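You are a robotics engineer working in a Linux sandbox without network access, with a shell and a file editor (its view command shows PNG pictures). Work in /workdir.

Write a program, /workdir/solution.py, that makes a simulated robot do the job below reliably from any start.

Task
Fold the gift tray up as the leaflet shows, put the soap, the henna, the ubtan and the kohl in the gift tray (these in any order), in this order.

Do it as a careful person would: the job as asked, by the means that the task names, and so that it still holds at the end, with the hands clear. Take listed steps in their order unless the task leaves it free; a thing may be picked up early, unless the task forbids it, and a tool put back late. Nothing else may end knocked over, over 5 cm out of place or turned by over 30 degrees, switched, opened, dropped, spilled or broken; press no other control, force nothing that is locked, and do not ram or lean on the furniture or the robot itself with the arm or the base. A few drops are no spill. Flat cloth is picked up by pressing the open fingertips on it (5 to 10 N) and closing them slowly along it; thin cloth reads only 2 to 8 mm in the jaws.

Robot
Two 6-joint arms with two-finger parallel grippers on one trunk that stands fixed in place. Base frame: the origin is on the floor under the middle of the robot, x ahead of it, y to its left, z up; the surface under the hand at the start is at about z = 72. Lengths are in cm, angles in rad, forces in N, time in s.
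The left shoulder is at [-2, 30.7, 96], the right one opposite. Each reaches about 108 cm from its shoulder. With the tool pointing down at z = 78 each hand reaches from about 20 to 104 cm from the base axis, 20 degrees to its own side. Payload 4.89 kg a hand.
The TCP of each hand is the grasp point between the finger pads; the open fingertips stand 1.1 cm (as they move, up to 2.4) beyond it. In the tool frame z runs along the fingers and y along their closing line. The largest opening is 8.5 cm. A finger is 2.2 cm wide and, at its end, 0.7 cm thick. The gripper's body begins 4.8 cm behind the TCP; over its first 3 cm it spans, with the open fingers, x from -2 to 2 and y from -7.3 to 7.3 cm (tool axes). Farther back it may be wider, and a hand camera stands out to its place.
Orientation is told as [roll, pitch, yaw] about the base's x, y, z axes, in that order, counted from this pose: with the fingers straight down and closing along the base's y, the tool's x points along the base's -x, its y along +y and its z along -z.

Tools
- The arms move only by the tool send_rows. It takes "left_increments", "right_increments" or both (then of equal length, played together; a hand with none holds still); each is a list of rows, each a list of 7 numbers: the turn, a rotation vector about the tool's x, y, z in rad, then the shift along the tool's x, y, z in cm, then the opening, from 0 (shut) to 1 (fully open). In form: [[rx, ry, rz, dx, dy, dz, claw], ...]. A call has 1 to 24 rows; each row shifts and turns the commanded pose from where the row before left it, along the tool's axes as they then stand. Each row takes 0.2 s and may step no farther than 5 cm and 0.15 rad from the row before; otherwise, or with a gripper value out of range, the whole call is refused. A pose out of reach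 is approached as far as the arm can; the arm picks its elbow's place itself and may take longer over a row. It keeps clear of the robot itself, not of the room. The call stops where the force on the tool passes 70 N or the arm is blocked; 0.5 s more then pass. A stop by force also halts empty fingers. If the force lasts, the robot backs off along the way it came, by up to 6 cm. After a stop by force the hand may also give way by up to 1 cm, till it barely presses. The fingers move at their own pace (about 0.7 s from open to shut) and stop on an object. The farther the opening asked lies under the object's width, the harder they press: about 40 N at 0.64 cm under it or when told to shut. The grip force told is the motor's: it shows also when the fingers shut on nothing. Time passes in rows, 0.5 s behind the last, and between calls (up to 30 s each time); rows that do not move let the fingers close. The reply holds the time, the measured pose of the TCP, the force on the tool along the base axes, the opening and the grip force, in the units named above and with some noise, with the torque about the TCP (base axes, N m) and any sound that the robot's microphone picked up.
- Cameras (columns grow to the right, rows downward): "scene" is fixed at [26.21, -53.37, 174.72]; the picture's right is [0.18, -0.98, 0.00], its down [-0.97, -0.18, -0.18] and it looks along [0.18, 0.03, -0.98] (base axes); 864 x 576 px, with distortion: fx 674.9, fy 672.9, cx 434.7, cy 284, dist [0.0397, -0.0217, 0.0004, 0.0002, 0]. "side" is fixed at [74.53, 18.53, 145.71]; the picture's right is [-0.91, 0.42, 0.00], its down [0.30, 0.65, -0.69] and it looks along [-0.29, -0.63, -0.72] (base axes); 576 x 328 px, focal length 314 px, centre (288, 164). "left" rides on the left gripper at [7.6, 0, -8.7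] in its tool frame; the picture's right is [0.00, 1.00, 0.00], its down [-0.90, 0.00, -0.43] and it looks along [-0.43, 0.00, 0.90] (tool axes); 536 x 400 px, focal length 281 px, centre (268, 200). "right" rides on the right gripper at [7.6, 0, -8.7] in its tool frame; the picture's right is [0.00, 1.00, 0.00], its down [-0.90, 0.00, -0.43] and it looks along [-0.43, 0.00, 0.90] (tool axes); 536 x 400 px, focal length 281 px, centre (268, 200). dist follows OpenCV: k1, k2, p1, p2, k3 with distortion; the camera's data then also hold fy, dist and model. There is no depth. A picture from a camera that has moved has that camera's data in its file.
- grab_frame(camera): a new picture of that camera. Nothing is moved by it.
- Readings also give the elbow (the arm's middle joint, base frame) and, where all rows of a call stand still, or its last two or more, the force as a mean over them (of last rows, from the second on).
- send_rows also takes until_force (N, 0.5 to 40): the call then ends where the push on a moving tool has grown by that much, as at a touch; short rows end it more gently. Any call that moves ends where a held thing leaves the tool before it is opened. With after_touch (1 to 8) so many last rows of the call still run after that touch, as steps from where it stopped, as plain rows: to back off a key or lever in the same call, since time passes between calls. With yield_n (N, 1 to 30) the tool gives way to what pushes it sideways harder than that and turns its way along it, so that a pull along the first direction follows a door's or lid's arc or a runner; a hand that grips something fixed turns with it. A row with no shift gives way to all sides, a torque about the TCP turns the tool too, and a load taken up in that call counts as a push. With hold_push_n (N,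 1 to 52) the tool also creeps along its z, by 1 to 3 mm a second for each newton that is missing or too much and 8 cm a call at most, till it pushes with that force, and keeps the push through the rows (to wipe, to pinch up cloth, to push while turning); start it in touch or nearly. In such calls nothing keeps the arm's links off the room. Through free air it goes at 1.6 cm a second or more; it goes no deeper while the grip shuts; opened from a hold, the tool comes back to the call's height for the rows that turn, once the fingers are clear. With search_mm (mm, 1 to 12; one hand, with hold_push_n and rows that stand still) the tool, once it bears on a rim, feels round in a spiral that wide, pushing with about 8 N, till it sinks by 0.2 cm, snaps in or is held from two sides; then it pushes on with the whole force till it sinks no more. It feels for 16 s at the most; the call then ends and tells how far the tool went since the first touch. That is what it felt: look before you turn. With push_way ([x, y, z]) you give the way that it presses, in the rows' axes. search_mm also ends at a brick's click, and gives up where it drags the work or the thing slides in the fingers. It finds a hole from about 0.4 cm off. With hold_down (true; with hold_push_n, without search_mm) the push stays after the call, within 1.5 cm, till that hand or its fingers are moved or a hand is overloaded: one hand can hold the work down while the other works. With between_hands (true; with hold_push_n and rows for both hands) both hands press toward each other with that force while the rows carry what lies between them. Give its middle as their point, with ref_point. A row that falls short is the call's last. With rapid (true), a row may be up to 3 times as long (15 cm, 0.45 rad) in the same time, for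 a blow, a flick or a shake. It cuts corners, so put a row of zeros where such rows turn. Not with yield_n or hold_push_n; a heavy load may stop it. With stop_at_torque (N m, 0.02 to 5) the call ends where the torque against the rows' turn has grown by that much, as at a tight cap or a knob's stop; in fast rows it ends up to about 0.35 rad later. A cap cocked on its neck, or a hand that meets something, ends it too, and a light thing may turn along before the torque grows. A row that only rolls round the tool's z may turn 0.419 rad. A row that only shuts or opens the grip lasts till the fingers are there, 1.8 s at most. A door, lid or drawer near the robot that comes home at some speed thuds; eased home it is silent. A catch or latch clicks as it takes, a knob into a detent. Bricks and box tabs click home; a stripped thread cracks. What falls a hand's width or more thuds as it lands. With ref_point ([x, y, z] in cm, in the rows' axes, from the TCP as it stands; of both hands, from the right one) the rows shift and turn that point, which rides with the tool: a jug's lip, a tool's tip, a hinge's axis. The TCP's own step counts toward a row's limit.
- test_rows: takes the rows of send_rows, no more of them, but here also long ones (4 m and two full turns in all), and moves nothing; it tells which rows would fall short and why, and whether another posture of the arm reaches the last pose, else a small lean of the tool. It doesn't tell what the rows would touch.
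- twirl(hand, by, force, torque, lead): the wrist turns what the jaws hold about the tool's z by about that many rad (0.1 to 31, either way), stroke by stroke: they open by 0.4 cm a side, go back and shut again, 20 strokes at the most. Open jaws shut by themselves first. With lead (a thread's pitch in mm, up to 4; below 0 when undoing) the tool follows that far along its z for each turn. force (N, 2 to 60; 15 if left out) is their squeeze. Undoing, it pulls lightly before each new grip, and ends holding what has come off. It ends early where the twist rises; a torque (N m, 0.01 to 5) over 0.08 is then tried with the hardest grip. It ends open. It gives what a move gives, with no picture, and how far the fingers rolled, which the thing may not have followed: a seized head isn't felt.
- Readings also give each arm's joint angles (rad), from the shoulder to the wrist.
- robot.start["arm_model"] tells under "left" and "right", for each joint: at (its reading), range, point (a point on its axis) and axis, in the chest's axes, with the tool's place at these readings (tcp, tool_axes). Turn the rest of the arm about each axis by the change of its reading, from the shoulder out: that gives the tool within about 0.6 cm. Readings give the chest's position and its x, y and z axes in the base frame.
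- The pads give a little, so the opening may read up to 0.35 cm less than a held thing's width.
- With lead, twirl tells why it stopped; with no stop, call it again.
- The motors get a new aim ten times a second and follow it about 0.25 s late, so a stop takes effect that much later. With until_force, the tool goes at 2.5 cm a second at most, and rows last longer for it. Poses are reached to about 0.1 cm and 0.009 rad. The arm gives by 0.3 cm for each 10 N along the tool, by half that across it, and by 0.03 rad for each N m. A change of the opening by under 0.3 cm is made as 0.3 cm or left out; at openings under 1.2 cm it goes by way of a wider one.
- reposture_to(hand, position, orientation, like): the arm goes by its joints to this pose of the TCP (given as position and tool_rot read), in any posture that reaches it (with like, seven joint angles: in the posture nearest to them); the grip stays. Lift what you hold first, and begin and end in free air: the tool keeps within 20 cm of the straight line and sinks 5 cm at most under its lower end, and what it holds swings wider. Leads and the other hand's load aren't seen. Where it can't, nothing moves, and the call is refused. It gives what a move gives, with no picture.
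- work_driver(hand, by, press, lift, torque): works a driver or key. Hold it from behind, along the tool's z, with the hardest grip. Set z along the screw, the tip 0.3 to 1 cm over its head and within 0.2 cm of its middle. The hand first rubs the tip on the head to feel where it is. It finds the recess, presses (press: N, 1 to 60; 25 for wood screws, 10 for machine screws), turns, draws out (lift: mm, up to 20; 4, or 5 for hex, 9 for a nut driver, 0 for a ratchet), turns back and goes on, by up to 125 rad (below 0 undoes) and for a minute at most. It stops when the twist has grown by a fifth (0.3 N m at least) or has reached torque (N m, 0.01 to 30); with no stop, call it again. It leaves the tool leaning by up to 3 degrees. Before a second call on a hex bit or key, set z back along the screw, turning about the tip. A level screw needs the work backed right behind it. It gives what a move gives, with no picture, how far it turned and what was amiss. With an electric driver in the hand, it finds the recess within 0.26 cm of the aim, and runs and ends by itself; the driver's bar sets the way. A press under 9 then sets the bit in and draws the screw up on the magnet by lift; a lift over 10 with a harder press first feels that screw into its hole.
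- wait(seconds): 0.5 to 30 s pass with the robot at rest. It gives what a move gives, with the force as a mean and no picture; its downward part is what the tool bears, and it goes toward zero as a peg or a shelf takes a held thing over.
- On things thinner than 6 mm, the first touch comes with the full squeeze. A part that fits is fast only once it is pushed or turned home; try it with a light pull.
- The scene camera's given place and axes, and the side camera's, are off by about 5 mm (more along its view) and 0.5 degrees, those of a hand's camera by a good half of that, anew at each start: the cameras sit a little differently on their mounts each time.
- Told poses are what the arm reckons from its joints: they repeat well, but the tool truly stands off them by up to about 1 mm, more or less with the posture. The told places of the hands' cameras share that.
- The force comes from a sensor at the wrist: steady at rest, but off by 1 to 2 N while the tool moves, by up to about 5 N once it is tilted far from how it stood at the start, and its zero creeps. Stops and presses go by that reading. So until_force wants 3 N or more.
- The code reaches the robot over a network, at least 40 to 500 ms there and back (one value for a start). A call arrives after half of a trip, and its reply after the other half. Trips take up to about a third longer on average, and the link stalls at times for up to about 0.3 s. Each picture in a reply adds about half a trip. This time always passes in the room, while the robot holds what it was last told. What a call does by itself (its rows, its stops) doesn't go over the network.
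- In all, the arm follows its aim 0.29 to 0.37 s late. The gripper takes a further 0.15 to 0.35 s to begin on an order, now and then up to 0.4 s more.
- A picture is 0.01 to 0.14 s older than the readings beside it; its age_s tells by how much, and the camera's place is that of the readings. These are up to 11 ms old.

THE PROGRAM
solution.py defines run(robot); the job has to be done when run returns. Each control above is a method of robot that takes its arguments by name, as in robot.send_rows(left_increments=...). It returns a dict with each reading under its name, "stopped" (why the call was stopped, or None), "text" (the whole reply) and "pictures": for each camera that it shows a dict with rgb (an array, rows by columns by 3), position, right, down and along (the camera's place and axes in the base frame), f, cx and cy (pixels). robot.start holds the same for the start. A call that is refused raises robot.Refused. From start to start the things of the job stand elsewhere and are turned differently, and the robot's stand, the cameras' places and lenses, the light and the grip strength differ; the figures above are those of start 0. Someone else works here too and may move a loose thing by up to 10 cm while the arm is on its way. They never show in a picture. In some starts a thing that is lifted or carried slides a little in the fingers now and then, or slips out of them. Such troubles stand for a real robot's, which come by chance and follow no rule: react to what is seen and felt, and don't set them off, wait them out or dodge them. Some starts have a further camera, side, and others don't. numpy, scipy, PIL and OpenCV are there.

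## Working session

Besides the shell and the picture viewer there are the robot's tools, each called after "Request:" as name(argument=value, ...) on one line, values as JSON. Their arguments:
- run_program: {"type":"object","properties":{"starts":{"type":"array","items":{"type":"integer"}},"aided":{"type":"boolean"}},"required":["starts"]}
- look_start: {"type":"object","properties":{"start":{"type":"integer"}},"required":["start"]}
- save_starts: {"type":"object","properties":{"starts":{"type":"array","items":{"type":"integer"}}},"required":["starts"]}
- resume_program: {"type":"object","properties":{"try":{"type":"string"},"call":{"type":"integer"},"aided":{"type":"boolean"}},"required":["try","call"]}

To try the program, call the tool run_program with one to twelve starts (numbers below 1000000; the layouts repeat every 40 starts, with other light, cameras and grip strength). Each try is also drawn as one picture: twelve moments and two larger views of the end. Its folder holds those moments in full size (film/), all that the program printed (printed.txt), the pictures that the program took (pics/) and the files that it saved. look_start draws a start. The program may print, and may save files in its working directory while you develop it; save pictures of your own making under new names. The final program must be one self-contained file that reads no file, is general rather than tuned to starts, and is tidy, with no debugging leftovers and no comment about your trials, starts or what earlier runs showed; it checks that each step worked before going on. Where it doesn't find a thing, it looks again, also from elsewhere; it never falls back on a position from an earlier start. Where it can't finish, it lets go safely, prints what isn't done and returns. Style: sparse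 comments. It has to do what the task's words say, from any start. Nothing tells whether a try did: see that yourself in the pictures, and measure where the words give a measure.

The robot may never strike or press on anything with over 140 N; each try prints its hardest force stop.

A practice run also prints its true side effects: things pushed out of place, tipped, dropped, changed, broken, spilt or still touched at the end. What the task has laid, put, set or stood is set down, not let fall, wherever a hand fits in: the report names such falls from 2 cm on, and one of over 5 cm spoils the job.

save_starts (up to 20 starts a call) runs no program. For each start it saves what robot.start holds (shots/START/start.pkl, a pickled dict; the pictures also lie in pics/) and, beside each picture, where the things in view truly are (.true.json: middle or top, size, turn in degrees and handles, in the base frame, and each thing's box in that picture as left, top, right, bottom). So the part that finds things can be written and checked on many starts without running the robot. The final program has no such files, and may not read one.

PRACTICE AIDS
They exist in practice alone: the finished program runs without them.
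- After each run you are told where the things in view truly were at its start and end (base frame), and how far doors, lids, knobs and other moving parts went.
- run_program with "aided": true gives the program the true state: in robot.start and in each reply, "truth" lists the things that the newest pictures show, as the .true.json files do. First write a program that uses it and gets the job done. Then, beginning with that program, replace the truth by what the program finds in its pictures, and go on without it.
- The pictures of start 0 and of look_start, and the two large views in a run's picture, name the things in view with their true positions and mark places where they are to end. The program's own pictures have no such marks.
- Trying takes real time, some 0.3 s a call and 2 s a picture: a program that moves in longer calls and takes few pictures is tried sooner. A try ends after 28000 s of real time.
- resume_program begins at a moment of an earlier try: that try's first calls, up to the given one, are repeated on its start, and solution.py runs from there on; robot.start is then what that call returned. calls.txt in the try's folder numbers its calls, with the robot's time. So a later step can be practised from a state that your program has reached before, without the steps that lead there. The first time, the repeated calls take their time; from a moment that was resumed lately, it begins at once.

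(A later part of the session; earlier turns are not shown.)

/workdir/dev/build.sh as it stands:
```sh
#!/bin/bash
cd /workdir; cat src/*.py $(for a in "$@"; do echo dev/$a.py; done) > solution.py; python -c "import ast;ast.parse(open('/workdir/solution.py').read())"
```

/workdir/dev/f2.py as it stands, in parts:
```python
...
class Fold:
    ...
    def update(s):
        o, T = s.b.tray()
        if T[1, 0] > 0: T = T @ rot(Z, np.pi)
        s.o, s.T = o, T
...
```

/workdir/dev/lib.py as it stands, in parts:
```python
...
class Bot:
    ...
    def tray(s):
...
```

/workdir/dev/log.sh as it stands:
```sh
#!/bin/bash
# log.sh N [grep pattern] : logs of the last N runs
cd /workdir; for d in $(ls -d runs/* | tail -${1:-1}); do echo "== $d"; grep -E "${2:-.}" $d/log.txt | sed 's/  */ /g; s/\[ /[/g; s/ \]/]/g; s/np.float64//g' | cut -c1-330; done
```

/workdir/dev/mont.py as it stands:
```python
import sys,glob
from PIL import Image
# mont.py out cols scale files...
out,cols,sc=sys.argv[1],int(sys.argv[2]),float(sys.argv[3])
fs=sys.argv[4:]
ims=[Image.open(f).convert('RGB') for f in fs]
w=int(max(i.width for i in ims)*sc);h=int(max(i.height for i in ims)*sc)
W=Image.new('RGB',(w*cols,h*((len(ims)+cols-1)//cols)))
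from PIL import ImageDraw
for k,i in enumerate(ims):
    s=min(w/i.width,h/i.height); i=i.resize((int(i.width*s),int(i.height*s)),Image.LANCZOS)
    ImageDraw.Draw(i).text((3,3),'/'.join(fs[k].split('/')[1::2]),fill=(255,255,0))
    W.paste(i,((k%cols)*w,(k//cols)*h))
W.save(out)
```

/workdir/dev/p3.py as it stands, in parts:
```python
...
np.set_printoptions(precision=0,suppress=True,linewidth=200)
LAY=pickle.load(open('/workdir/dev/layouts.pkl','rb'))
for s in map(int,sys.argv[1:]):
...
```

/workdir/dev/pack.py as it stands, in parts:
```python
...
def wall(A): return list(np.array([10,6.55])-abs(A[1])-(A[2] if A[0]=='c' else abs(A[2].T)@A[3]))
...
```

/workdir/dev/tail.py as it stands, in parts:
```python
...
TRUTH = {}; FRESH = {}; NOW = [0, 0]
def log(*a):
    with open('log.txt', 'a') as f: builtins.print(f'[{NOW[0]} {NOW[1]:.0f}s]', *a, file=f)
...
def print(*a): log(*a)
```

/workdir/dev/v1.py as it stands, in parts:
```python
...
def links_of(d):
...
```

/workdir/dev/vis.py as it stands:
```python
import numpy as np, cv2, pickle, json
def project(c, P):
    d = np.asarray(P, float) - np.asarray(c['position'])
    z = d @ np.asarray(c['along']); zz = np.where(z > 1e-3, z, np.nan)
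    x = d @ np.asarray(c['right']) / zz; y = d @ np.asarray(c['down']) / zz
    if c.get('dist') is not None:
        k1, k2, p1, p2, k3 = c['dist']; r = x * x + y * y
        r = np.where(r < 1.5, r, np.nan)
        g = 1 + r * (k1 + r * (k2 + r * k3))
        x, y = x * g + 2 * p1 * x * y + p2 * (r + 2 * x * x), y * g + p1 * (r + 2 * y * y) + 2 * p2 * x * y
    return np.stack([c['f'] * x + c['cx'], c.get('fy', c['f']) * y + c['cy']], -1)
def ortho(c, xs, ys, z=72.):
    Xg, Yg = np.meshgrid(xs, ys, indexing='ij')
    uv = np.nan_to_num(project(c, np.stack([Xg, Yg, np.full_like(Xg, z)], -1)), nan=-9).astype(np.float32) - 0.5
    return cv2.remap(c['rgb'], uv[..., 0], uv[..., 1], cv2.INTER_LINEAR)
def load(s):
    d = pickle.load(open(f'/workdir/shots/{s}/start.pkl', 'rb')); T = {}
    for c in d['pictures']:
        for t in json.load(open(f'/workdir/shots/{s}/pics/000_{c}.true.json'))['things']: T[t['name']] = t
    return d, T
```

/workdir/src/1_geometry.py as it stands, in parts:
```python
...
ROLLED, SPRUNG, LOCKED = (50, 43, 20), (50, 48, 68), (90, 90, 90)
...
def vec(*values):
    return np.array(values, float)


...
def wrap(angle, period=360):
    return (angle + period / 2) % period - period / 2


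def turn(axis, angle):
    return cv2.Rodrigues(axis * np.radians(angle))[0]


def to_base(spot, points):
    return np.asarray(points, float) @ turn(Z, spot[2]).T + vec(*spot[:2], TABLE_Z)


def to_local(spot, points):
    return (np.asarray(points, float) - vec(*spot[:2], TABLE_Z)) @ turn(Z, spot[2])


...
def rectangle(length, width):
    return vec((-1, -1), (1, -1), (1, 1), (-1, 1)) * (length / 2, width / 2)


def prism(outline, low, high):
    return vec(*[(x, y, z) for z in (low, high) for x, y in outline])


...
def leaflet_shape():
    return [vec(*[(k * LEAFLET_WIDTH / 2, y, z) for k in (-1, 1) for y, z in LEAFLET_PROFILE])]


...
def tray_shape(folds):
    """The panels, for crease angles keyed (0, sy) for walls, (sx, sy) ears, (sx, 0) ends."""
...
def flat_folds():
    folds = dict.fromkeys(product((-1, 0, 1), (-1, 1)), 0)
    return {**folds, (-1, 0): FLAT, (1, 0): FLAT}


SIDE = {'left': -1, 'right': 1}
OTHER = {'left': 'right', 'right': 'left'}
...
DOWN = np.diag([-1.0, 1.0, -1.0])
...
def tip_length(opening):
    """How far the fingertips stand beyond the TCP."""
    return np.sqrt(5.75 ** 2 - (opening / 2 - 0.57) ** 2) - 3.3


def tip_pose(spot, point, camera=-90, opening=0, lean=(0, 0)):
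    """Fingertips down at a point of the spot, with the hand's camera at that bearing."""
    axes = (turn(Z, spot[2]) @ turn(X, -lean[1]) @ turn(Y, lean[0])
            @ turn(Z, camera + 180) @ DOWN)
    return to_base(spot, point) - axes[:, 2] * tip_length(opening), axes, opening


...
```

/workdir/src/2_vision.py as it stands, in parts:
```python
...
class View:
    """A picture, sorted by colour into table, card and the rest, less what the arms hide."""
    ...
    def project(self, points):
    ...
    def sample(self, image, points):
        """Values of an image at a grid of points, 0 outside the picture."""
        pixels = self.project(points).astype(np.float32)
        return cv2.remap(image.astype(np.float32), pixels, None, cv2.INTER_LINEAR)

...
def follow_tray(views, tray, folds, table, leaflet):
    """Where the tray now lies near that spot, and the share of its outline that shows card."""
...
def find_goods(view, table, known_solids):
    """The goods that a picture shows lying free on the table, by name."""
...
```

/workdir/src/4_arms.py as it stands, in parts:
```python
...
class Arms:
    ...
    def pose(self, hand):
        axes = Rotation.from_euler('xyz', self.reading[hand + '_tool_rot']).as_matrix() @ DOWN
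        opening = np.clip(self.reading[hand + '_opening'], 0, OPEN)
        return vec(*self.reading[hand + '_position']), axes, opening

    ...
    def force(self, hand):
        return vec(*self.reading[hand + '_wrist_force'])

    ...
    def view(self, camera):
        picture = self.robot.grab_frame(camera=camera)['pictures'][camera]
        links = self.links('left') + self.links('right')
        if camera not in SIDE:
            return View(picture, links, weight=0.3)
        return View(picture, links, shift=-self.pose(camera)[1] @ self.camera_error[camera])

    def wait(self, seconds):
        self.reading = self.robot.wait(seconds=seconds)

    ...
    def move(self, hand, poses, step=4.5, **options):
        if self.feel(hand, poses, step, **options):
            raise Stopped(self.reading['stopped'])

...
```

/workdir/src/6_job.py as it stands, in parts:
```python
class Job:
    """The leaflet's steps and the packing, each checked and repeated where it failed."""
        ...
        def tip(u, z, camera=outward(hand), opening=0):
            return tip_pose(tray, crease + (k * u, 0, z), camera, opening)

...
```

```bash
cd /workdir
cat > dev/xl.py <<'E'

def setup(robot, hand):
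    job = Job(robot); arms, room = job.arms, job.room
    for c in (hand, 'scene'): arms.view(c)
    t = TRUTH['gift tray']; room.tray = vec(*t['centre'][:2], wrap(t['yaw'] + 60, 180) - 60)
    def show(tag, *cams):
        a = {}
        for c in cams or (hand,):
            robot.grab_frame(camera=c); a.update({''.join(w[0] for w in n.split()[2:]): t['now'] for n, t in FRESH.items() if 'now' in t})
        T = turn(Z, room.tray[2])
        log(tag, 'tip', to_local(room.tray, arms.tip(hand)), 'F', (arms.force(hand) @ T).round(1), 'w', arms.reading[hand + '_opening'], arms.reading[hand + '_finger_force'], '|', ' '.join(f'{n}={v:.0f}' for n, v in sorted(a.items()) if n[0] == hand[0]))
    return job, arms, room, show
E
cat > dev/x2.py <<'E'

def real_run(robot):
    hand = 'right' if robot.start['right_opening'] > 3 else 'left'; k = SIDE[hand]
    job, arms, room, show = setup(robot, hand)
    x0 = abs(to_local(room.tray, arms.tip(hand))[0]) + 1.8; y0 = to_local(room.tray, arms.tip(hand))[1]; log('crease', x0, y0)
    def jaws(outer, z, opening): return tip_pose(room.tray, (k * (x0 + outer - opening / 2), y0, z), -90, opening)
    arms.aim[hand] = (jaws(0.9, 6, 5.4)[0], arms.pose(hand)[1], 5.4)
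    show('start', hand, OTHER[hand])
    for stop in ((0.3, 5.5, 5), (0.2, 4.5, 4.4), (0.2, 3.2, 3.8), (0.2, 2, 3.3), (0.2, 2.2, 2.6), (0.2, 2.45, 2), (0.2, 2.7, 1.4), (0.15, 2.9, 0.6), (0.15, 2.9, 0.25)):
        arms.move(hand, [jaws(*stop)] * 4); show(stop, hand)
    for z in (2.2, 1.6, 1.0, 0.6):
        arms.move(hand, [jaws(-0.1, z, 0.25)], 0.15); show(z, hand)
    arms.move(hand, [jaws(-0.1, 1.5, 0.25)], 0.15); show('eased', hand)
    arms.move(hand, [jaws(1.5, 1.5, 3.6)] * 5); show('open', hand)
    arms.move(hand, [jaws(1.5, 10, 3.6)], 2); show('up', hand)
    arms.wait(5); show('rest', hand, 'scene')
E
dev/build.sh tail xl x2
```

```text
(no output)
```

Request:
resume_program(try="runs/041_start14", call=154, aided=true)

```text
start 14: the program ran to its end; ended at 429 s after 40 calls; force stops 0; side effects: gift tray is still touched; picture: runs/042_start14/film.png
truly, at the start (base frame, cm): gift tray middle [54.1, -7.4, 72.1], turned -31.0 degrees; soap middle [46.5, 28.2, 73.3], turned 17.0 degrees; gift tray inside top [54.3, -7.0, 72.3], turned -31.0 degrees; henna middle [88.0, -24.8, 73.1], turned -87.0 degrees; ubtan middle [35.3, 22.7, 73.5], turned 168.0 degrees; kohl middle [79.7, -30.6, 73.1], turned -107.0 degrees; leaflet middle [76.6, 9.7, 85.3], turned -54.0 degrees; gift tray right front ear middle [60.8, -22.6, 72.1], turned to 0.0 degrees (shut 90.0, open 0.0); gift tray right outer wall middle [66.2, -14.5, 72.1], turned to 0.0 degrees (shut 90.0, open 0.0); gift tray right wall top middle [69.2, -16.3, 72.1], turned to 0.0 degrees (shut 90.0, open 0.0); gift tray right inner wall middle [72.1, -18.0, 72.1], turned to 0.0 degrees (shut 90.0, open 0.0); gift tray front wall middle [49.1, -15.8, 72.1], turned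 to 0.0 degrees (shut 90.0, open 0.0); gift tray left back ear middle [47.4, 7.8, 72.1], turned to 0.0 degrees (shut 90.0, open 0.0); gift tray back wall middle [59.1, 1.1, 72.1], turned to 0.0 degrees (shut 90.0, open 0.0); gift tray right back ear middle [70.7, -5.9, 72.1], turned to 0.0 degrees (shut 90.0, open 0.0); gift tray left outer wall middle [42.1, -0.3, 72.1], turned to 0.0 degrees (shut 90.0, open 0.0)
truly, at the end (base frame, cm): gift tray middle [54.0, -7.5, 72.1], turned -31.0 degrees; soap middle [46.5, 28.2, 73.3], turned 17.0 degrees; gift tray inside top [54.2, -7.1, 72.3], turned -31.0 degrees; henna middle [88.0, -24.8, 73.1], turned -87.0 degrees; ubtan middle [35.3, 22.7, 73.5], turned 168.0 degrees; kohl middle [79.7, -30.6, 73.1], turned -107.0 degrees; gift tray right wall top middle [63.1, -12.8, 78.5], turned to 74.1 degrees (shut 90.0, open 0.0); gift tray left front ear middle [42.6, -5.4, 75.5], turned to 82.9 degrees (shut 90.0, open 0.0); gift tray left back ear middle [46.8, 1.5, 75.5], turned to 83.8 degrees (shut 90.0, open 0.0); gift tray front wall middle [50.4, -13.5, 75.3], turned to 83.9 degrees (shut 90.0, open 0.0); gift tray back wall middle [57.6, -1.4, 75.3], turned to 83.9 degrees (shut 90.0, open 0.0); gift tray right inner wall middle [62.7, -12.6, 75.5], turned to 105.0 degrees (shut 90.0, open 0.0); gift tray right outer wall middle [63.3, -13.0, 75.3], turned to 89.7 degrees (shut 90.0, open 0.0); gift tray right front ear middle [61.0, -16.3, 75.5], turned to 89.6 degrees (shut 90.0, open 0.0); gift tray left outer wall middle [42.0, -0.3, 72.1], turned to 0.0 degrees (shut 90.0, open 0.0); gift tray right back ear middle [65.1, -9.4, 75.5], turned to 89.6 degrees (shut 90.0, open 0.0)
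truly, parts that move: gift tray right front ear turns from 90 (shut) to 0 (open) degrees: 0 at the start, -17.2 to 147 on the way, 89.6 at the end; gift tray right outer wall turns from 90 (shut) to 0 (open) degrees: 0 at the start, 0 to 90.5 on the way, 89.7 at the end; gift tray right wall top turns from 90 (shut) to 0 (open) degrees: 0 at the start, 0 to 75.5 on the way, 74.1 at the end; gift tray right inner wall turns from 90 (shut) to 0 (open) degrees: 0 at the start, 0 to 111 on the way, 105 at the end; gift tray front wall turns from 90 (shut) to 0 (open) degrees: 0 at the start, 0 to 142.5 on the way, 83.9 at the end; gift tray left back ear turns from 90 (shut) to 0 (open) degrees: 0 at the start, -18.4 to 142.6 on the way, 83.8 at the end; gift tray back wall turns from 90 (shut) to 0 (open) degrees: 0 at the start, 0 to 143 on the way, 83.9 at the end; gift tray right back ear turns from 90 (shut) to 0 (open) degrees: 0 at the start, -18.4 to 141.2 on the way, 89.6 at the end
```

```bash
cd /workdir; dev/log.sh 1
```

```text
== runs/042_start14
[2 392s] crease 10.777592444902409 -0.32542230541455897
[4 392s] start tip [8.98 -0.33 6.22] F [-1.5 -0.6 3.2] w 5.4 1.0 | rbe=91 rfe=93 riw=27 row=88 rwt=73
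[6 394s] (0.3, 5.5, 5) tip [8.6 -0.33 5.7] F [-1. -1.9 3.6] w 5.0 0.1 | rbe=95 rfe=97 riw=32 row=90 rwt=72
[8 396s] (0.2, 4.5, 4.4) tip [8.76 -0.27 4.59] F [-0.2 -0.8 3.1] w 4.44 0.2 | rbe=94 rfe=94 riw=47 row=90 rwt=74
[10 398s] (0.2, 3.2, 3.8) tip [9.06 -0.3 3.31] F [-1.1 -1.3 2.] w 3.88 1.1 | rbe=93 rfe=93 riw=64 row=90 rwt=74
[12 400s] (0.2, 2, 3.3) tip [9.37 -0.24 2.14] F [0.2 0.6 2.1] w 3.32 1.9 | rbe=91 rfe=91 riw=76 row=89 rwt=76
[14 402s] (0.2, 2.2, 2.6) tip [9.7 -0.27 2.16] F [0.8 1. 0.2] w 2.6 3.0 | rbe=91 rfe=91 riw=84 row=90 rwt=75
[17 404s] (0.2, 2.45, 2) tip [10. -0.31 2.43] F [1.7 0.2 -1.5] w 2.04 1.9 | rbe=90 rfe=90 riw=90 row=89 rwt=75
[19 406s] (0.2, 2.7, 1.4) tip [10.29 -0.3 2.62] F [1.4 -0.6 -3.8] w 1.44 3.8 | rbe=90 rfe=90 riw=100 row=89 rwt=73
[21 407s] (0.15, 2.9, 0.6) tip [10.55 -0.3 2.69] F [-2.8 -2.1 -4.8] w 0.92 14.4 | rbe=90 rfe=90 riw=111 row=90 rwt=69
[23 409s] (0.15, 2.9, 0.25) tip [10.55 -0.3 2.69] F [-9.5 -2.6 -3.8] w 0.92 22.1 | rbe=90 rfe=90 riw=111 row=90 rwt=69
[25 411s] 2.2 tip [10.55 -0.3 2.69] F [-4.2 -3.9 10.9] w 0.92 22.2 | rbe=90 rfe=90 riw=111 row=90 rwt=69
[27 413s] 1.6 tip [10.56 -0.29 2.64] F [-6.5 -6.8 22.8] w 0.92 22.0 | rbe=90 rfe=90 riw=110 row=90 rwt=70
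[29 415s] 1.0 tip [10.55 -0.18 2.11] F [-6.7 -4. 24.4] w 0.92 22.3 | rbe=90 rfe=90 riw=108 row=90 rwt=72
[31 416s] 0.6 tip [10.55 -0.11 1.7] F [-7.3 -4.5 23.9] w 0.92 22.6 | rbe=90 rfe=90 riw=106 row=90 rwt=74
[33 419s] eased tip [10.56 -0.11 1.68] F [-4.3 2.2 3.9] w 0.92 21.7 | rbe=90 rfe=90 riw=105 row=90 rwt=75
[35 421s] open tip [10.49 -0.31 1.5] F [-1.5 -0.9 0.2] w 3.64 0.0 | rbe=90 rfe=90 riw=105 row=90 rwt=74
[37 423s] up tip [10.46 -0.31 9.96] F [-0.8 -0.5 -0.4] w 3.64 0.1 | rbe=90 rfe=90 riw=105 row=90 rwt=74
[40 428s] rest tip [10.47 -0.31 9.95] F [-0.6 -0.2 -0.7] w 3.64 0.1 | rbe=90 rfe=90 riw=105 row=90 rwt=74
[40 428s] END
```

```bash
cd /workdir && python - <<'E'
s=open('dev/x2.py').read()
s=s.replace("arms.move(hand, [jaws(*stop)] * 4); show(stop, hand)","arms.move(hand, [jaws(*stop)] * 4)")
s=s.replace("(0.15, 2.9, 0.6), (0.15, 2.9, 0.25)","(0.15, 3.1, 0.8), (-0.2, 3.1, 0)")
s=s[:s.index("    for z in (2.2")]+'''    show('pinched')
    for z in (2.2, 1.6, 1.2, 0.8, 0.4):
        arms.move(hand, [jaws(-0.3, z, 0)], 0.15); show(z, hand)
    arms.wait(5); show('dwell')
    arms.move(hand, [jaws(-0.3, 1.7, 0)], 0.15); show('eased', hand)
    arms.move(hand, [jaws(1.5, 1.7, 3.6)] * 5)
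    arms.move(hand, [jaws(1.5, 10, 3.6)], 2); show('up', hand)
    arms.move(hand, [jaws(-0.6, 10, 0)] * 5 + [jaws(-0.6, 7.2, 0)])
    for z in (6.6, 6.3, 6.0, 5.7, 5.4, 5.1, 4.8, 7.5):
        arms.move(hand, [jaws(-0.6, z, 0)], 0.15); show(z)
'''
open('dev/x2.py','w').write(s)
E
dev/build.sh tail xl x2
```

```text
(no output)
```

Request:
resume_program(try="runs/041_start14", call=154, aided=true)

```text
start 14: the program ran to its end; ended at 447 s after 48 calls; force stops 0; side effects: gift tray is still touched; picture: runs/043_start14/film.png
truly, at the start (base frame, cm): gift tray middle [54.1, -7.4, 72.1], turned -31.0 degrees; soap middle [46.5, 28.2, 73.3], turned 17.0 degrees; gift tray inside top [54.3, -7.0, 72.3], turned -31.0 degrees; henna middle [88.0, -24.8, 73.1], turned -87.0 degrees; ubtan middle [35.3, 22.7, 73.5], turned 168.0 degrees; kohl middle [79.7, -30.6, 73.1], turned -107.0 degrees; leaflet middle [76.6, 9.7, 85.3], turned -54.0 degrees; gift tray right front ear middle [60.8, -22.6, 72.1], turned to 0.0 degrees (shut 90.0, open 0.0); gift tray right outer wall middle [66.2, -14.5, 72.1], turned to 0.0 degrees (shut 90.0, open 0.0); gift tray right wall top middle [69.2, -16.3, 72.1], turned to 0.0 degrees (shut 90.0, open 0.0); gift tray right inner wall middle [72.1, -18.0, 72.1], turned to 0.0 degrees (shut 90.0, open 0.0); gift tray front wall middle [49.1, -15.8, 72.1], turned to 0.0 degrees (shut 90.0, open 0.0); gift tray left back ear middle [47.4, 7.8, 72.1], turned to 0.0 degrees (shut 90.0, open 0.0); gift tray back wall middle [59.1, 1.1, 72.1], turned to 0.0 degrees (shut 90.0, open 0.0); gift tray right back ear middle [70.7, -5.9, 72.1], turned to 0.0 degrees (shut 90.0, open 0.0); gift tray left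 outer wall middle [42.1, -0.3, 72.1], turned to 0.0 degrees (shut 90.0, open 0.0)
truly, at the end (base frame, cm): gift tray middle [54.0, -7.4, 72.1], turned -31.0 degrees; soap middle [46.5, 28.2, 73.3], turned 17.0 degrees; gift tray inside top [54.2, -7.1, 72.3], turned -31.0 degrees; henna middle [88.0, -24.8, 73.1], turned -87.0 degrees; ubtan middle [35.3, 22.7, 73.5], turned 168.0 degrees; kohl middle [79.7, -30.6, 73.1], turned -107.0 degrees; gift tray right wall top middle [63.1, -12.8, 78.4], turned to 94.9 degrees (shut 90.0, open 0.0); gift tray right inner wall middle [62.8, -12.6, 75.3], turned to 85.5 degrees (shut 90.0, open 0.0); gift tray right outer wall middle [63.4, -13.0, 75.3], turned to 89.6 degrees (shut 90.0, open 0.0); gift tray left front ear middle [42.7, -5.2, 75.3], turned to 82.9 degrees (shut 90.0, open 0.0); gift tray left back ear middle [46.7, 1.3, 75.3], turned to 83.8 degrees (shut 90.0, open 0.0); gift tray right front ear middle [61.1, -16.1, 75.3], turned to 89.6 degrees (shut 90.0, open 0.0); gift tray right back ear middle [65.0, -9.6, 75.3], turned to 89.6 degrees (shut 90.0, open 0.0); gift tray front wall middle [50.6, -13.3, 75.3], turned to 87.8 degrees (shut 90.0, open 0.0); gift tray back wall middle [57.5, -1.6, 75.3], turned to 87.8 degrees (shut 90.0, open 0.0); gift tray left outer wall middle [42.0, -0.3, 72.1], turned to 0.0 degrees (shut 90.0, open 0.0)
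truly, parts that move: gift tray right front ear turns from 90 (shut) to 0 (open) degrees: 0 at the start, 0 to 96.8 on the way, 89.6 at the end; gift tray right outer wall turns from 90 (shut) to 0 (open) degrees: 0 at the start, 0 to 90.5 on the way, 89.6 at the end; gift tray right wall top turns from 90 (shut) to 0 (open) degrees: 0 at the start, 0 to 95 on the way, 94.9 at the end; gift tray right inner wall turns from 90 (shut) to 0 (open) degrees: 0 at the start, 0 to 111.1 on the way, 85.5 at the end; gift tray front wall turns from 90 (shut) to 0 (open) degrees: 0 at the start, 0 to 87.8 on the way, 87.8 at the end; gift tray left back ear turns from 90 (shut) to 0 (open) degrees: 0 at the start, 0 to 83.8 on the way, 83.8 at the end; gift tray back wall turns from 90 (shut) to 0 (open) degrees: 0 at the start, 0 to 87.8 on the way, 87.8 at the end; gift tray right back ear turns from 90 (shut) to 0 (open) degrees: 0 at the start, 0 to 94.7 on the way, 89.6 at the end
```

```bash
cd /workdir; dev/log.sh 1
```

```text
== runs/043_start14
[2 392s] crease 10.777592444902409 -0.32542230541455897
[4 392s] start tip [8.98 -0.33 6.22] F [-1.5 -0.6 3.2] w 5.4 1.0 | rbe=91 rfe=93 riw=27 row=88 rwt=73
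[14 408s] pinched tip [10.52 -0.26 3.03] F [-2.4 -2.2 -2.2] w 0.92 37.6 | rbe=90 rfe=90 riw=111 row=90 rwt=69
[16 410s] 2.2 tip [10.52 -0.24 3.03] F [-4.2 -5.2 17.8] w 0.92 37.5 | rbe=90 rfe=90 riw=111 row=90 rwt=69
[18 412s] 1.6 tip [10.52 -0.24 3.03] F [-7. -8.7 31.6] w 0.92 37.5 | rbe=90 rfe=90 riw=111 row=90 rwt=69
[20 414s] 1.2 tip [10.56 -0.24 2.95] F [-8.2 -10.2 38.7] w 0.92 37.8 | rbe=90 rfe=90 riw=109 row=90 rwt=71
[22 415s] 0.8 tip [10.53 -0.16 2.56] F [-7.7 -10. 39.2] w 0.92 37.4 | rbe=90 rfe=90 riw=106 row=90 rwt=74
[24 417s] 0.4 tip [10.54 -0.1 2.18] F [-7.5 -5.9 40.1] w 0.92 37.8 | rbe=90 rfe=90 riw=102 row=90 rwt=79
[25 422s] SOUND heard: click, click
[26 422s] dwell tip [10.55 -0.07 2.09] F [-6.9 -5.4 38.4] w 0.92 37.7 | rbe=90 rfe=90 riw=96 row=90 rwt=84
[28 425s] eased tip [10.56 -0.08 2.08] F [-2.2 4.2 7.4] w 0.92 37.6 | rbe=90 rfe=90 riw=96 row=90 rwt=85
[31 429s] up tip [10.46 -0.29 10.03] F [-0.8 -1. -0.2] w 3.64 0.0 | rbe=90 rfe=90 riw=96 row=90 rwt=83
[34 433s] 6.6 tip [10.18 -0.27 6.72] F [-1.5 -0.3 -0.4] w 0.0 28.0 | rbe=90 rfe=90 riw=96 row=90 rwt=83
[36 435s] 6.3 tip [10.19 -0.24 6.66] F [-0.7 -0.8 4.7] w 0.0 28.3 | rbe=90 rfe=90 riw=96 row=90 rwt=83
[38 436s] 6.0 tip [10.19 -0.24 6.64] F [-2. -2.4 12.2] w 0.0 28.5 | rbe=90 rfe=90 riw=96 row=90 rwt=83
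[40 438s] 5.7 tip [10.19 -0.23 6.63] F [-3.2 -3.8 18.5] w 0.0 28.5 | rbe=90 rfe=90 riw=96 row=90 rwt=84
[42 439s] 5.4 tip [10.16 -0.25 6.53] F [-4.5 -5. 23.5] w 0.0 28.5 | rbe=90 rfe=90 riw=88 row=90 rwt=93
[44 441s] 5.1 tip [10.17 -0.25 6.5] F [-7.4 -7.9 30.5] w 0.0 28.8 | rbe=90 rfe=90 riw=85 row=90 rwt=95
[46 442s] 4.8 tip [10.17 -0.24 6.49] F [-8.5 -9.7 37.6] w 0.0 28.7 | rbe=90 rfe=90 riw=85 row=90 rwt=95
[48 447s] 7.5 tip [10.17 -0.33 7.55] F [-1.1 0.7 -0.6] w 0.0 28.5 | rbe=90 rfe=90 riw=86 row=90 rwt=95
[48 447s] END
```

```bash
cd /workdir
python - <<'E'
import sys,pickle,cv2,numpy as np
ims=[]
for s in (0,1,2,3,4,5):
    d=pickle.load(open(f'shots/{s}/start.pkl','rb'))
    for c in ('left','right'):
        ims.append(np.asarray(d['pictures'][c]['rgb'])[90:250,120:420])
g=np.vstack([np.hstack(ims[i:i+4]) for i in range(0,12,4)])
cv2.imwrite('/tmp/f.png',g[...,::-1])
E
ls runs/041_start14/pics | grep png | head -30 | tr '\n' ' '; python dev/mont.py /tmp/g.png 3 0.8 runs/041_start14/pics/{007_right,011_right,015_left,*_left}.png 2>&1 | tail -1
```

```text
000_left.png 000_right.png 000_scene.png 000_side.png 001_scene.png 002_side.png 003_left.png 004_right.png 008_right.png 009_scene.png 010_side.png 011_right.png 012_scene.png 013_side.png 017_left.png 020_left.png 022_left.png 031_left.png 047_left.png 069_left.png 079_left.png 100_left.png 105_right.png 106_scene.png 107_side.png 110_left.png 118_left.png 128_left.png 136_left.png 141_right.png FileNotFoundError: [Errno 2] No such file or directory: 'runs/041_start14/pics/007_right.png'
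```

View /tmp/f.png

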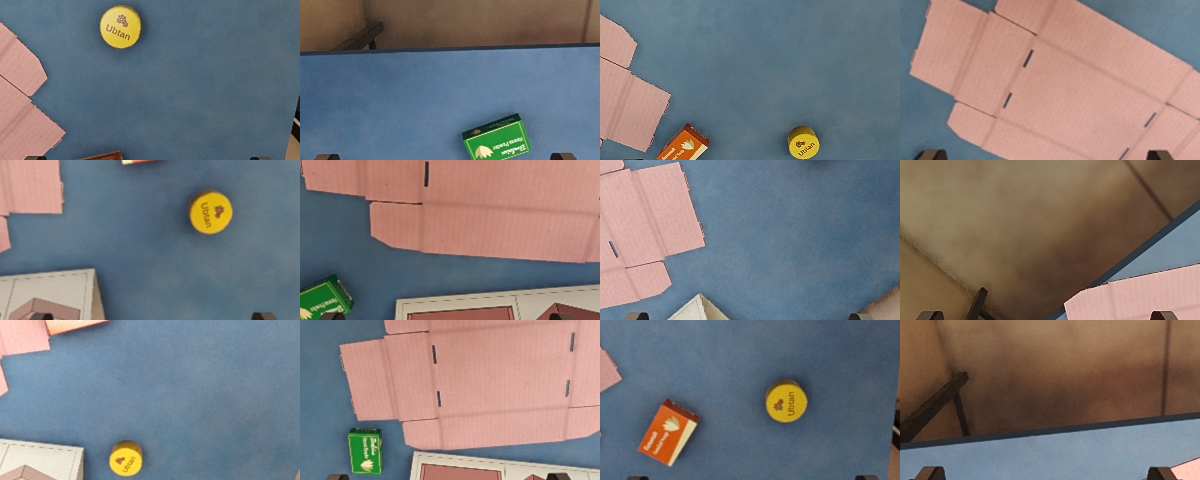

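```bash
cd /workdir && cat dev/v1.py | head -30; cat > dev/c1.py <<'E'
import sys,pickle; sys.path.insert(0,'/workdir/dev')
from v1 import *
ims=[]
for s in (0,1,4):
    d,T=load(s)
    for c in ('left','right'):
        v=View(d['pictures'][c],links_of(d)); ax=Rotation.from_euler('xyz',d[c+'_tool_rot']).as_matrix()@DOWN; p=vec(*d[c+'_position'])
        im=cv2.resize(np.asarray(d['pictures'][c]['rgb']),None,fx=3,fy=3,interpolation=cv2.INTER_CUBIC); im=(255*(im/255)**0.7).astype(np.uint8)
        t=tip_length(8.5)
        for k in (-1,1):
            P=prism(rectangle(2.2,0.7)+(0,k*4.6),t-3.75,t)@ax.T+p
            px=((v.project(P)+0.5)*3).astype(np.int32)
            for q in px: cv2.circle(im,tuple(map(int,q)),2,(255,255,0),-1)
        ims.append(np.hstack([im[690:1080,280:580],im[690:1080,1030:1330]]))
cv2.imwrite('/tmp/f.png',np.vstack([np.hstack(ims[i:i+2]) for i in range(0,6,2)])[...,::-1])
E
python dev/c1.py
```

```text
import sys,time; sys.path.insert(0,'/workdir/dev')
from vis import load
exec(open('/workdir/src/1_geometry.py').read()); exec(open('/workdir/src/2_vision.py').read())
np.set_printoptions(precision=1,suppress=True,linewidth=200)
def links_of(d):
    L=[]
    for h in SIDE:
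        pose=(vec(*d[h+'_position']),Rotation.from_euler('xyz',d[h+'_tool_rot']).as_matrix()@DOWN,d[h+'_opening'])
        q=np.delete(d[h+'_joint angles'],2); q2=joints_for(h,pose); p,R,l=arm_at(h,q)
        assert q2 is None or abs(q-q2).max()<0.03,(q,q2)
        assert abs(p-pose[0]).max()<.5 and abs(R-pose[1]).max()<.02
        L+=l+hand_links(pose)
    return L
def draw(v,items):
    im=np.ascontiguousarray(v.camera['rgb'][...,::-1]).copy()
    for m,c in [(~v.clear,(255,0,255))]+[(v.paint(s,p),(0,255,0)) for s,p in items]:
        cv2.drawContours(im,cv2.findContours(m.astype(np.uint8),cv2.RETR_LIST,1)[0],-1,c,1)
    return im
if __name__=='__main__':
  W=[]
  for s in map(int,sys.argv[1:]):
    d,T=load(s); t0=time.time(); L=links_of(d)
    views=[View(p,L) for p in d['pictures'].values()]
    table=find_table(views); t1=time.time(); blank=find_blank(views,table); t2=time.time()
    leaf=find_leaflet(views,table,[to_base(blank,p) for p in tray_shape(flat_folds())])
    e=lambda p,n:vec(*(p[:2]-T[n]['centre'][:2]),wrap(p[2]-T[n]['yaw'],180)) if n in T else None
    print(s,table,e(blank,'gift tray'),e(leaf,'leaflet'),vec(t1-t0,t2-t1,time.time()-t2))
    it=[([prism(rectangle(*TABLE_SIZE),0,0)],table),(tray_shape(flat_folds()),blank),(leaflet_shape(),leaf)]
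    W.append(np.hstack([cv2.resize(draw(v,it),(int(v.rgb.shape[1]*400/v.rgb.shape[0]),400),interpolation=cv2.INTER_AREA) for v in (views[0],views[1],views[3])]))
  cv2.imwrite('/workdir/pics/a.png',np.vstack(W[:3]))
```

View /tmp/f.png

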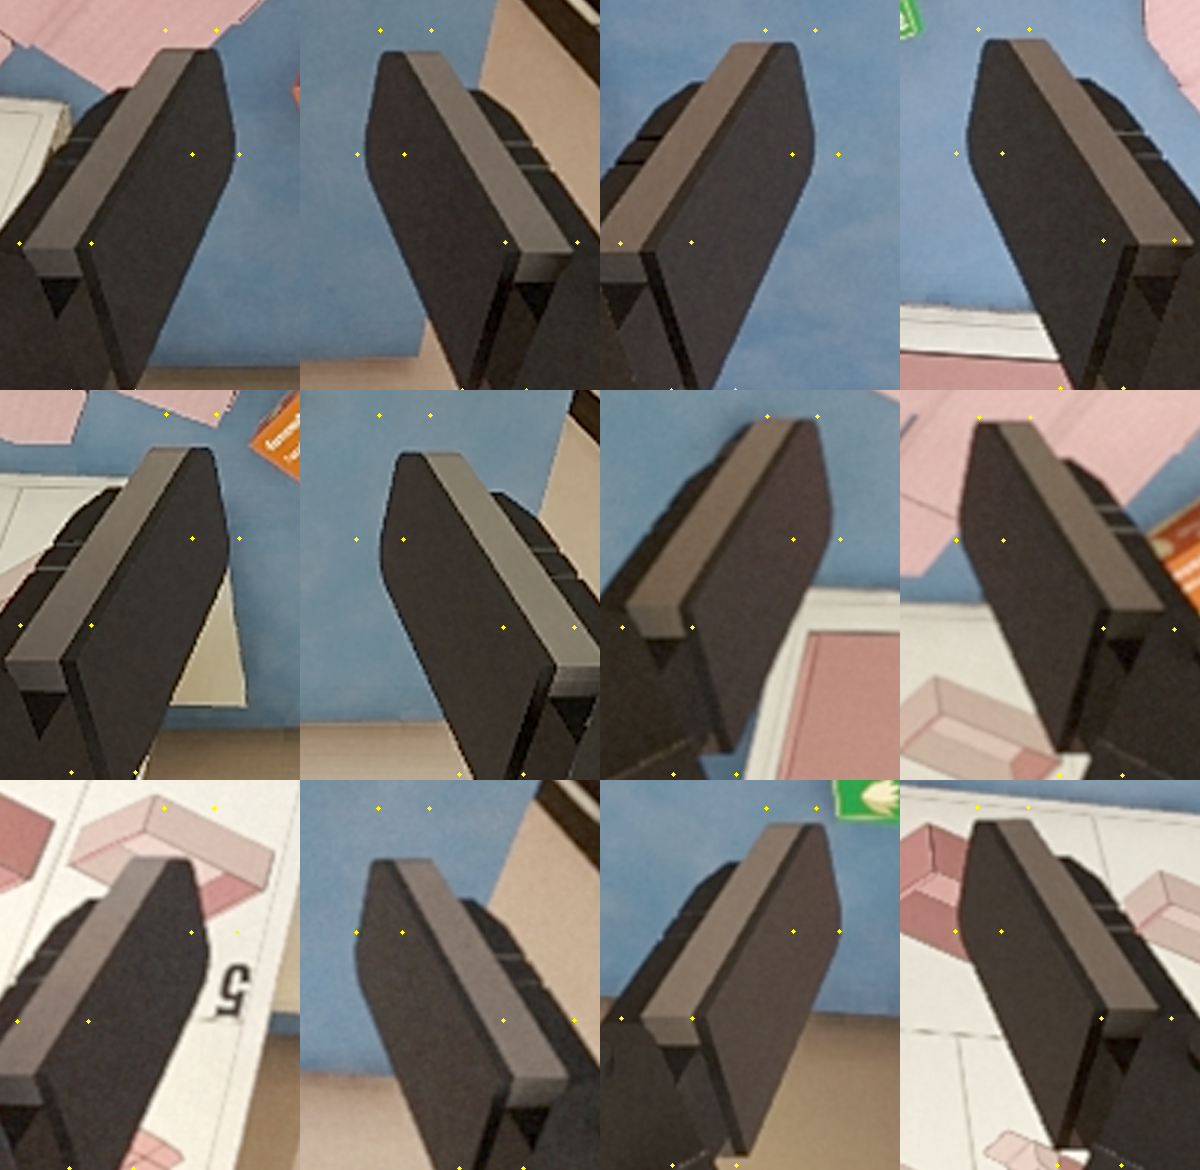

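```bash
cd /workdir && cat > dev/c2.py <<'E'
import sys,pickle; sys.path.insert(0,'/workdir/dev')
from v1 import *
from scipy.optimize import minimize
from scipy.ndimage import map_coordinates
np.set_printoptions(precision=2)
t=tip_length(8.5)
# each edge: two ends, and the way from its dark to its light side
E0=[((1.1,4.45,t-0.2),(1.1,4.9,t-0.2),Z),((0.7,4.25,t-0.1),(-0.7,4.25,t-0.1),Z),((-1.1,4.25,t-0.7),(-1.1,4.25,t-3.5),-Y),
    ((1.1,4.38,t-0.6),(1.1,4.38,t-3.6),Y),((1.1,5.0,t-2.2),(1.1,5.0,t-3.6),-Y),((1.1,4.45,t-3.8),(1.1,4.9,t-3.8),Z)]
def pts(E):
    P=[];N=[]
    for k in (-1,1):
        for a,b,n in E: P.append(np.linspace(a,b,12)*(1,k,1)); N.append(np.tile(n*(1,k,1),(12,1)))
    return np.vstack(P),np.vstack(N)
data=[]
for s in range(30):
    d,T=load(s)
    for c in ('left','right'):
        v=View(d['pictures'][c],links_of(d)); ax=Rotation.from_euler('xyz',d[c+'_tool_rot']).as_matrix()@DOWN; p=vec(*d[c+'_position'])
        data.append((s,c,v,ax,p,np.log(v.rgb.sum(2)+30),T))
def contrast(D,P,N,e,h=0.035,each=False):
    s,c,v,ax,p,g,T=D; eye=(v.eye-p)@ax
    R=Rotation.from_rotvec(e[3:]/57.3).as_matrix()
    f=lambda Q: map_coordinates(g,v.project(((Q-eye-e[:3])@R+eye)@ax.T+p).T[::-1],order=1)
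    r=np.tanh((f(P+h*N)-f(P-h*N))/0.5)
    return r if each else r.mean()
G=vec(*product(np.arange(-0.9,0.91,0.1),repeat=3))
def solve(D,E,e=None,free=6):
    P,N=pts(E); s,c,v,ax,p,g,T=D
    if e is None:
        f=lambda Q: v.sample(g,(Q[None,::2]-G[:,None])@ax.T+p)
        e=np.r_[G[np.tanh((f(P+0.1*N)-f(P-0.1*N))/0.4).mean(1).argmax()],0,0,0]
    pad=lambda x: np.r_[x,np.zeros(6-free)]
    r=minimize(lambda x:-contrast(D,P,N,pad(x))+0.004*(x[3:]**2).sum(),e[:free],method='BFGS',options=dict(eps=0.002,maxiter=40))
    return pad(r.x),-r.fun
E=[[vec(*a),vec(*b),n] for a,b,n in E0]; es=[None]*60
for it in range(5):
    res=[solve(D,E,e if it>1 else None,3 if it<2 else 6) for D,e in zip(data,es)]; es=[r[0] for r in res]
    m=np.mean(es,0); print('mean',m,'std',np.std(es,0),'score',np.percentile([r[1] for r in res],[0,10,50]))
    if it==4: break
    es=[e-m for e in es]
    offs=np.arange(-0.4,0.41,0.01); P,N=pts(E)
    sc=np.array([np.mean([contrast(D,P+o*N,N,e,each=True) for D,e in zip(data,es)],0).reshape(2,-1,12).mean((0,2)) for o in offs])
    for k,o in enumerate(offs[sc.argmax(0)]): E[k][0]=E[k][0]+o*E[k][2]; E[k][1]=E[k][1]+o*E[k][2]
    print(offs[sc.argmax(0)],sc.max(0))
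print(E); pickle.dump((E,es),open('/tmp/cal.pkl','wb'))
E
time python dev/c2.py; cat shots/3/pics/000_right.true.json | head -c 900; cat shots/3/pics/000_right.json
```

```text
mean [-0.03 -0.03  0.12  0.    0.    0.  ] std [0.19 0.16 0.28 0.   0.   0.  ] score [0.41 0.48 0.53]
[-0.26 -0.15 -0.06  0.05  0.03 -0.09] [0.27 0.44 0.79 0.75 0.78 0.56]
mean [-0.01 -0.03 -0.    0.    0.    0.  ] std [0.2  0.16 0.29 0.   0.   0.  ] score [0.46 0.6  0.67]
[0.01 0.01 0.   0.   0.   0.01] [0.29 0.44 0.78 0.75 0.78 0.58]
mean [-0.03 -0.06 -0.01 -0.08  0.14 -0.09] std [0.2  0.16 0.29 0.18 0.15 0.15] score [0.52 0.62 0.69]
[0. 0. 0. 0. 0. 0.] [0.31 0.45 0.78 0.75 0.78 0.62]
mean [-0.02 -0.05 -0.   -0.06  0.11 -0.07] std [0.2  0.16 0.28 0.18 0.17 0.15] score [0.52 0.62 0.69]
[0. 0. 0. 0. 0. 0.] [0.31 0.45 0.78 0.75 0.79 0.62]
mean [-0.02 -0.04 -0.   -0.04  0.09 -0.06] std [0.2  0.16 0.28 0.18 0.18 0.16] score [0.52 0.62 0.69]
[[array([1.1 , 4.45, 0.67]), array([1.1 , 4.9 , 0.67]), array([0., 0., 1.])], [array([0.7 , 4.25, 0.88]), array([-0.7 ,  4.25,  0.88]), array([0., 0., 1.])], [array([-1.1 ,  4.31,  0.42]), array([-1.1 ,  4.31, -2.38]), array([-0., -1., -0.])], [array([1.1 , 4.43, 0.52]), array([ 1.1 ,  4.43, -2.48]), array([0., 1., 0.])], [array([ 1.1 ,  4.97, -1.08]), array([ 1.1 ,  4.97, -2.48]), array([-0., -1., -0.])], [array([ 1.1 ,  4.45, -2.76]), array([ 1.1 ,  4.9 , -2.76]), array([0., 0., 1.])]]
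{"time_s": 0.0, "things": [{"name": "gift tray", "centre": [72.1, -18.4, 72.1], "size": [21.6, 13.3, 0.3], "yaw": -77.0, "tilt": 0, "foot_top_z": [72.0, 72.3], "box": [332, 220, 497, 320]}, {"name": "soap", "centre": [38.2, 13.1, 73.3], "size": [7.5, 4.8, 2.6], "yaw": -73.0, "tilt": 0, "foot_top_z": [72.0, 74.6]}, {"name": "gift tray inside", "top": [72.5, -18.3, 72.3], "size": [17.2, 10.6], "yaw": -77.0}, {"name": "henna", "centre": [99.4, -27.8, 73.1], "size": [8.0, 5.0, 2.2], "yaw": -29.0, "tilt": 0, "foot_top_z": [72.0, 74.2], "box": [313, 373, 356, 400]}, {"name": "ubtan", "centre": [57.0, 21.4, 73.5], "size": [4.8, 4.8, 3.0], "yaw": 3.0, "tilt": 0, "foot_top_z": [72.0, 75.0]}, {"name": "kohl", "centre": [108.4, -48.2, 73.1], "size": [4.0, 4.0, 2.2], "yaw": -151.0, "tilt": 0, "foot_top_z": [72.0, 74.2]}, {"name": "gift tray right front ear", "centre": [65.8, -33.7, 72.1], "handles":{"position": [44.56, -39.54, 104.47], "right": [0.0003, 1.0, -0.0005], "down": [0.9034, -0.0001, 0.4287], "along": [0.4287, -0.0005, -0.9034], "f": 281.4, "cx": 268.0, "cy": 200.0, "age_s": 0.035}
real	0m36.731s
user	0m28.912s
sys	0m2.608s
```

```bash
cd /workdir && cat > dev/c3.py <<'E'
src=open('/workdir/dev/c2.py').read(); exec(src[:src.index('E=[[vec')])
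E,es=pickle.load(open('/tmp/cal.pkl','rb')); es=np.array(es); es=es-es.mean(0)
e3=np.array([solve(D,E,e,3)[0] for D,e in zip(data,es)]); print(e3.mean(0)); e3=e3-e3.mean(0)
L=pickle.load(open('/workdir/dev/layouts.pkl','rb'))
out={}
for D,e6,et in zip(data,es,e3):
    s,c,v,ax,p,g,T=D; table,blank,leaf,goods=L[s]; eye,axes=v.eye,v.axes
    known=[to_base(blank,q) for q in tray_shape(flat_folds())]+[to_base(leaf,leaflet_shape()[0])]
    px=v.project(to_base(blank,prism(rectangle(44,22),0,0))); whole=((px>0)&(px<(536,400))).all(1).mean()>=0.5
    for tag,e in (('none',e6*0),('shift',et),('both',e6)):
        v.eye=eye+ax@e[:3]; v.axes=ax@Rotation.from_rotvec(e[3:]/57.3).as_matrix()@ax.T@axes
        for n,(m,spot) in find_goods(v,table,known).items():
            if m>0.88: out.setdefault(('goods',tag),[]).append(np.r_[spot[:2]-goods[n][:2],0]@ax)
        if whole:
            spot,share=follow_tray([v],blank,flat_folds(),table,leaf); out.setdefault(('blank',tag),[]).append(np.r_[spot[:2]-blank[:2],0]@ax)
for k,v in sorted(out.items()): v=np.array(v)[:,:2]; print(k,len(v),'mean',v.mean(0),'std',v.std(0),'max',abs(v).max(0))
E
time python dev/c3.py
```

```text
[-0.01 -0.03  0.01  0.    0.    0.  ]
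('blank', 'both') 44 mean [-0.01  0.02] std [0.15 0.17] max [0.32 0.58]
('blank', 'none') 44 mean [0.03 0.03] std [0.24 0.32] max [0.59 0.93]
('blank', 'shift') 44 mean [0.   0.04] std [0.19 0.19] max [0.54 0.58]
('goods', 'both') 78 mean [-0.08  0.01] std [0.17 0.19] max [0.55 0.44]
('goods', 'none') 81 mean [-0.08  0.01] std [0.34 0.31] max [1.28 0.94]
('goods', 'shift') 79 mean [-0.06  0.  ] std [0.21 0.19] max [0.74 0.52]
real	0m30.533s
user	0m25.933s
sys	0m0.586s
```

```bash
cd /workdir && cat > dev/c4.py <<'E'
src=open('/workdir/dev/c2.py').read(); exec(src[:src.index('E=[[vec')].replace('0.004*','PR*'))
E,es=pickle.load(open('/tmp/cal.pkl','rb')); es=np.array(es)
L=pickle.load(open('/workdir/dev/layouts.pkl','rb'))
for PR in (0.004,0.001,0.0002):
  es=np.array([solve(D,E,e,6)[0] for D,e in zip(data,es)]); print(PR,es.mean(0),es.std(0))
  out={}
  for D,e in zip(data,es-es.mean(0)):
    s,c,v,ax,p,g,T=D; table,blank,leaf,goods=L[s]; eye,axes=v.eye,v.axes
    known=[to_base(blank,q) for q in tray_shape(flat_folds())]+[to_base(leaf,leaflet_shape()[0])]
    px=v.project(to_base(blank,prism(rectangle(44,22),0,0))); whole=((px>0)&(px<(536,400))).all(1).mean()>=0.5
    v.eye=eye+ax@e[:3]; v.axes=ax@Rotation.from_rotvec(e[3:]/57.3).as_matrix()@ax.T@axes
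    for n,(m,spot) in find_goods(v,table,known).items():
            if m>0.88: out.setdefault(('goods'),[]).append(np.r_[spot[:2]-goods[n][:2],0]@ax)
    if whole:
            spot,share=follow_tray([v],blank,flat_folds(),table,leaf); out.setdefault(('blank'),[]).append(np.r_[spot[:2]-blank[:2],0]@ax)
    v.eye,v.axes=eye,axes
  for k,v in sorted(out.items()): v=np.array(v)[:,:2]; print(k,len(v),'mean',v.mean(0),'std',v.std(0),'max',abs(v).max(0))
E
time python dev/c4.py
```

```text
0.004 [-0.02 -0.05 -0.   -0.04  0.09 -0.06] [0.2  0.16 0.28 0.18 0.18 0.16]
blank 44 mean [-0.01  0.03] std [0.14 0.17] max [0.32 0.58]
goods 79 mean [-0.07  0.  ] std [0.17 0.19] max [0.55 0.45]
0.001 [-0.02 -0.05 -0.   -0.05  0.09 -0.06] [0.2  0.16 0.28 0.18 0.19 0.17]
blank 44 mean [-0.01  0.02] std [0.15 0.17] max [0.32 0.58]
goods 79 mean [-0.07  0.  ] std [0.17 0.19] max [0.56 0.45]
0.0002 [-0.02 -0.05 -0.   -0.05  0.09 -0.06] [0.2  0.16 0.28 0.18 0.19 0.17]
blank 44 mean [-0.    0.03] std [0.15 0.17] max [0.32 0.58]
goods 79 mean [-0.07  0.01] std [0.17 0.19] max [0.56 0.45]
real	0m35.351s
user	0m32.638s
sys	0m0.570s
```

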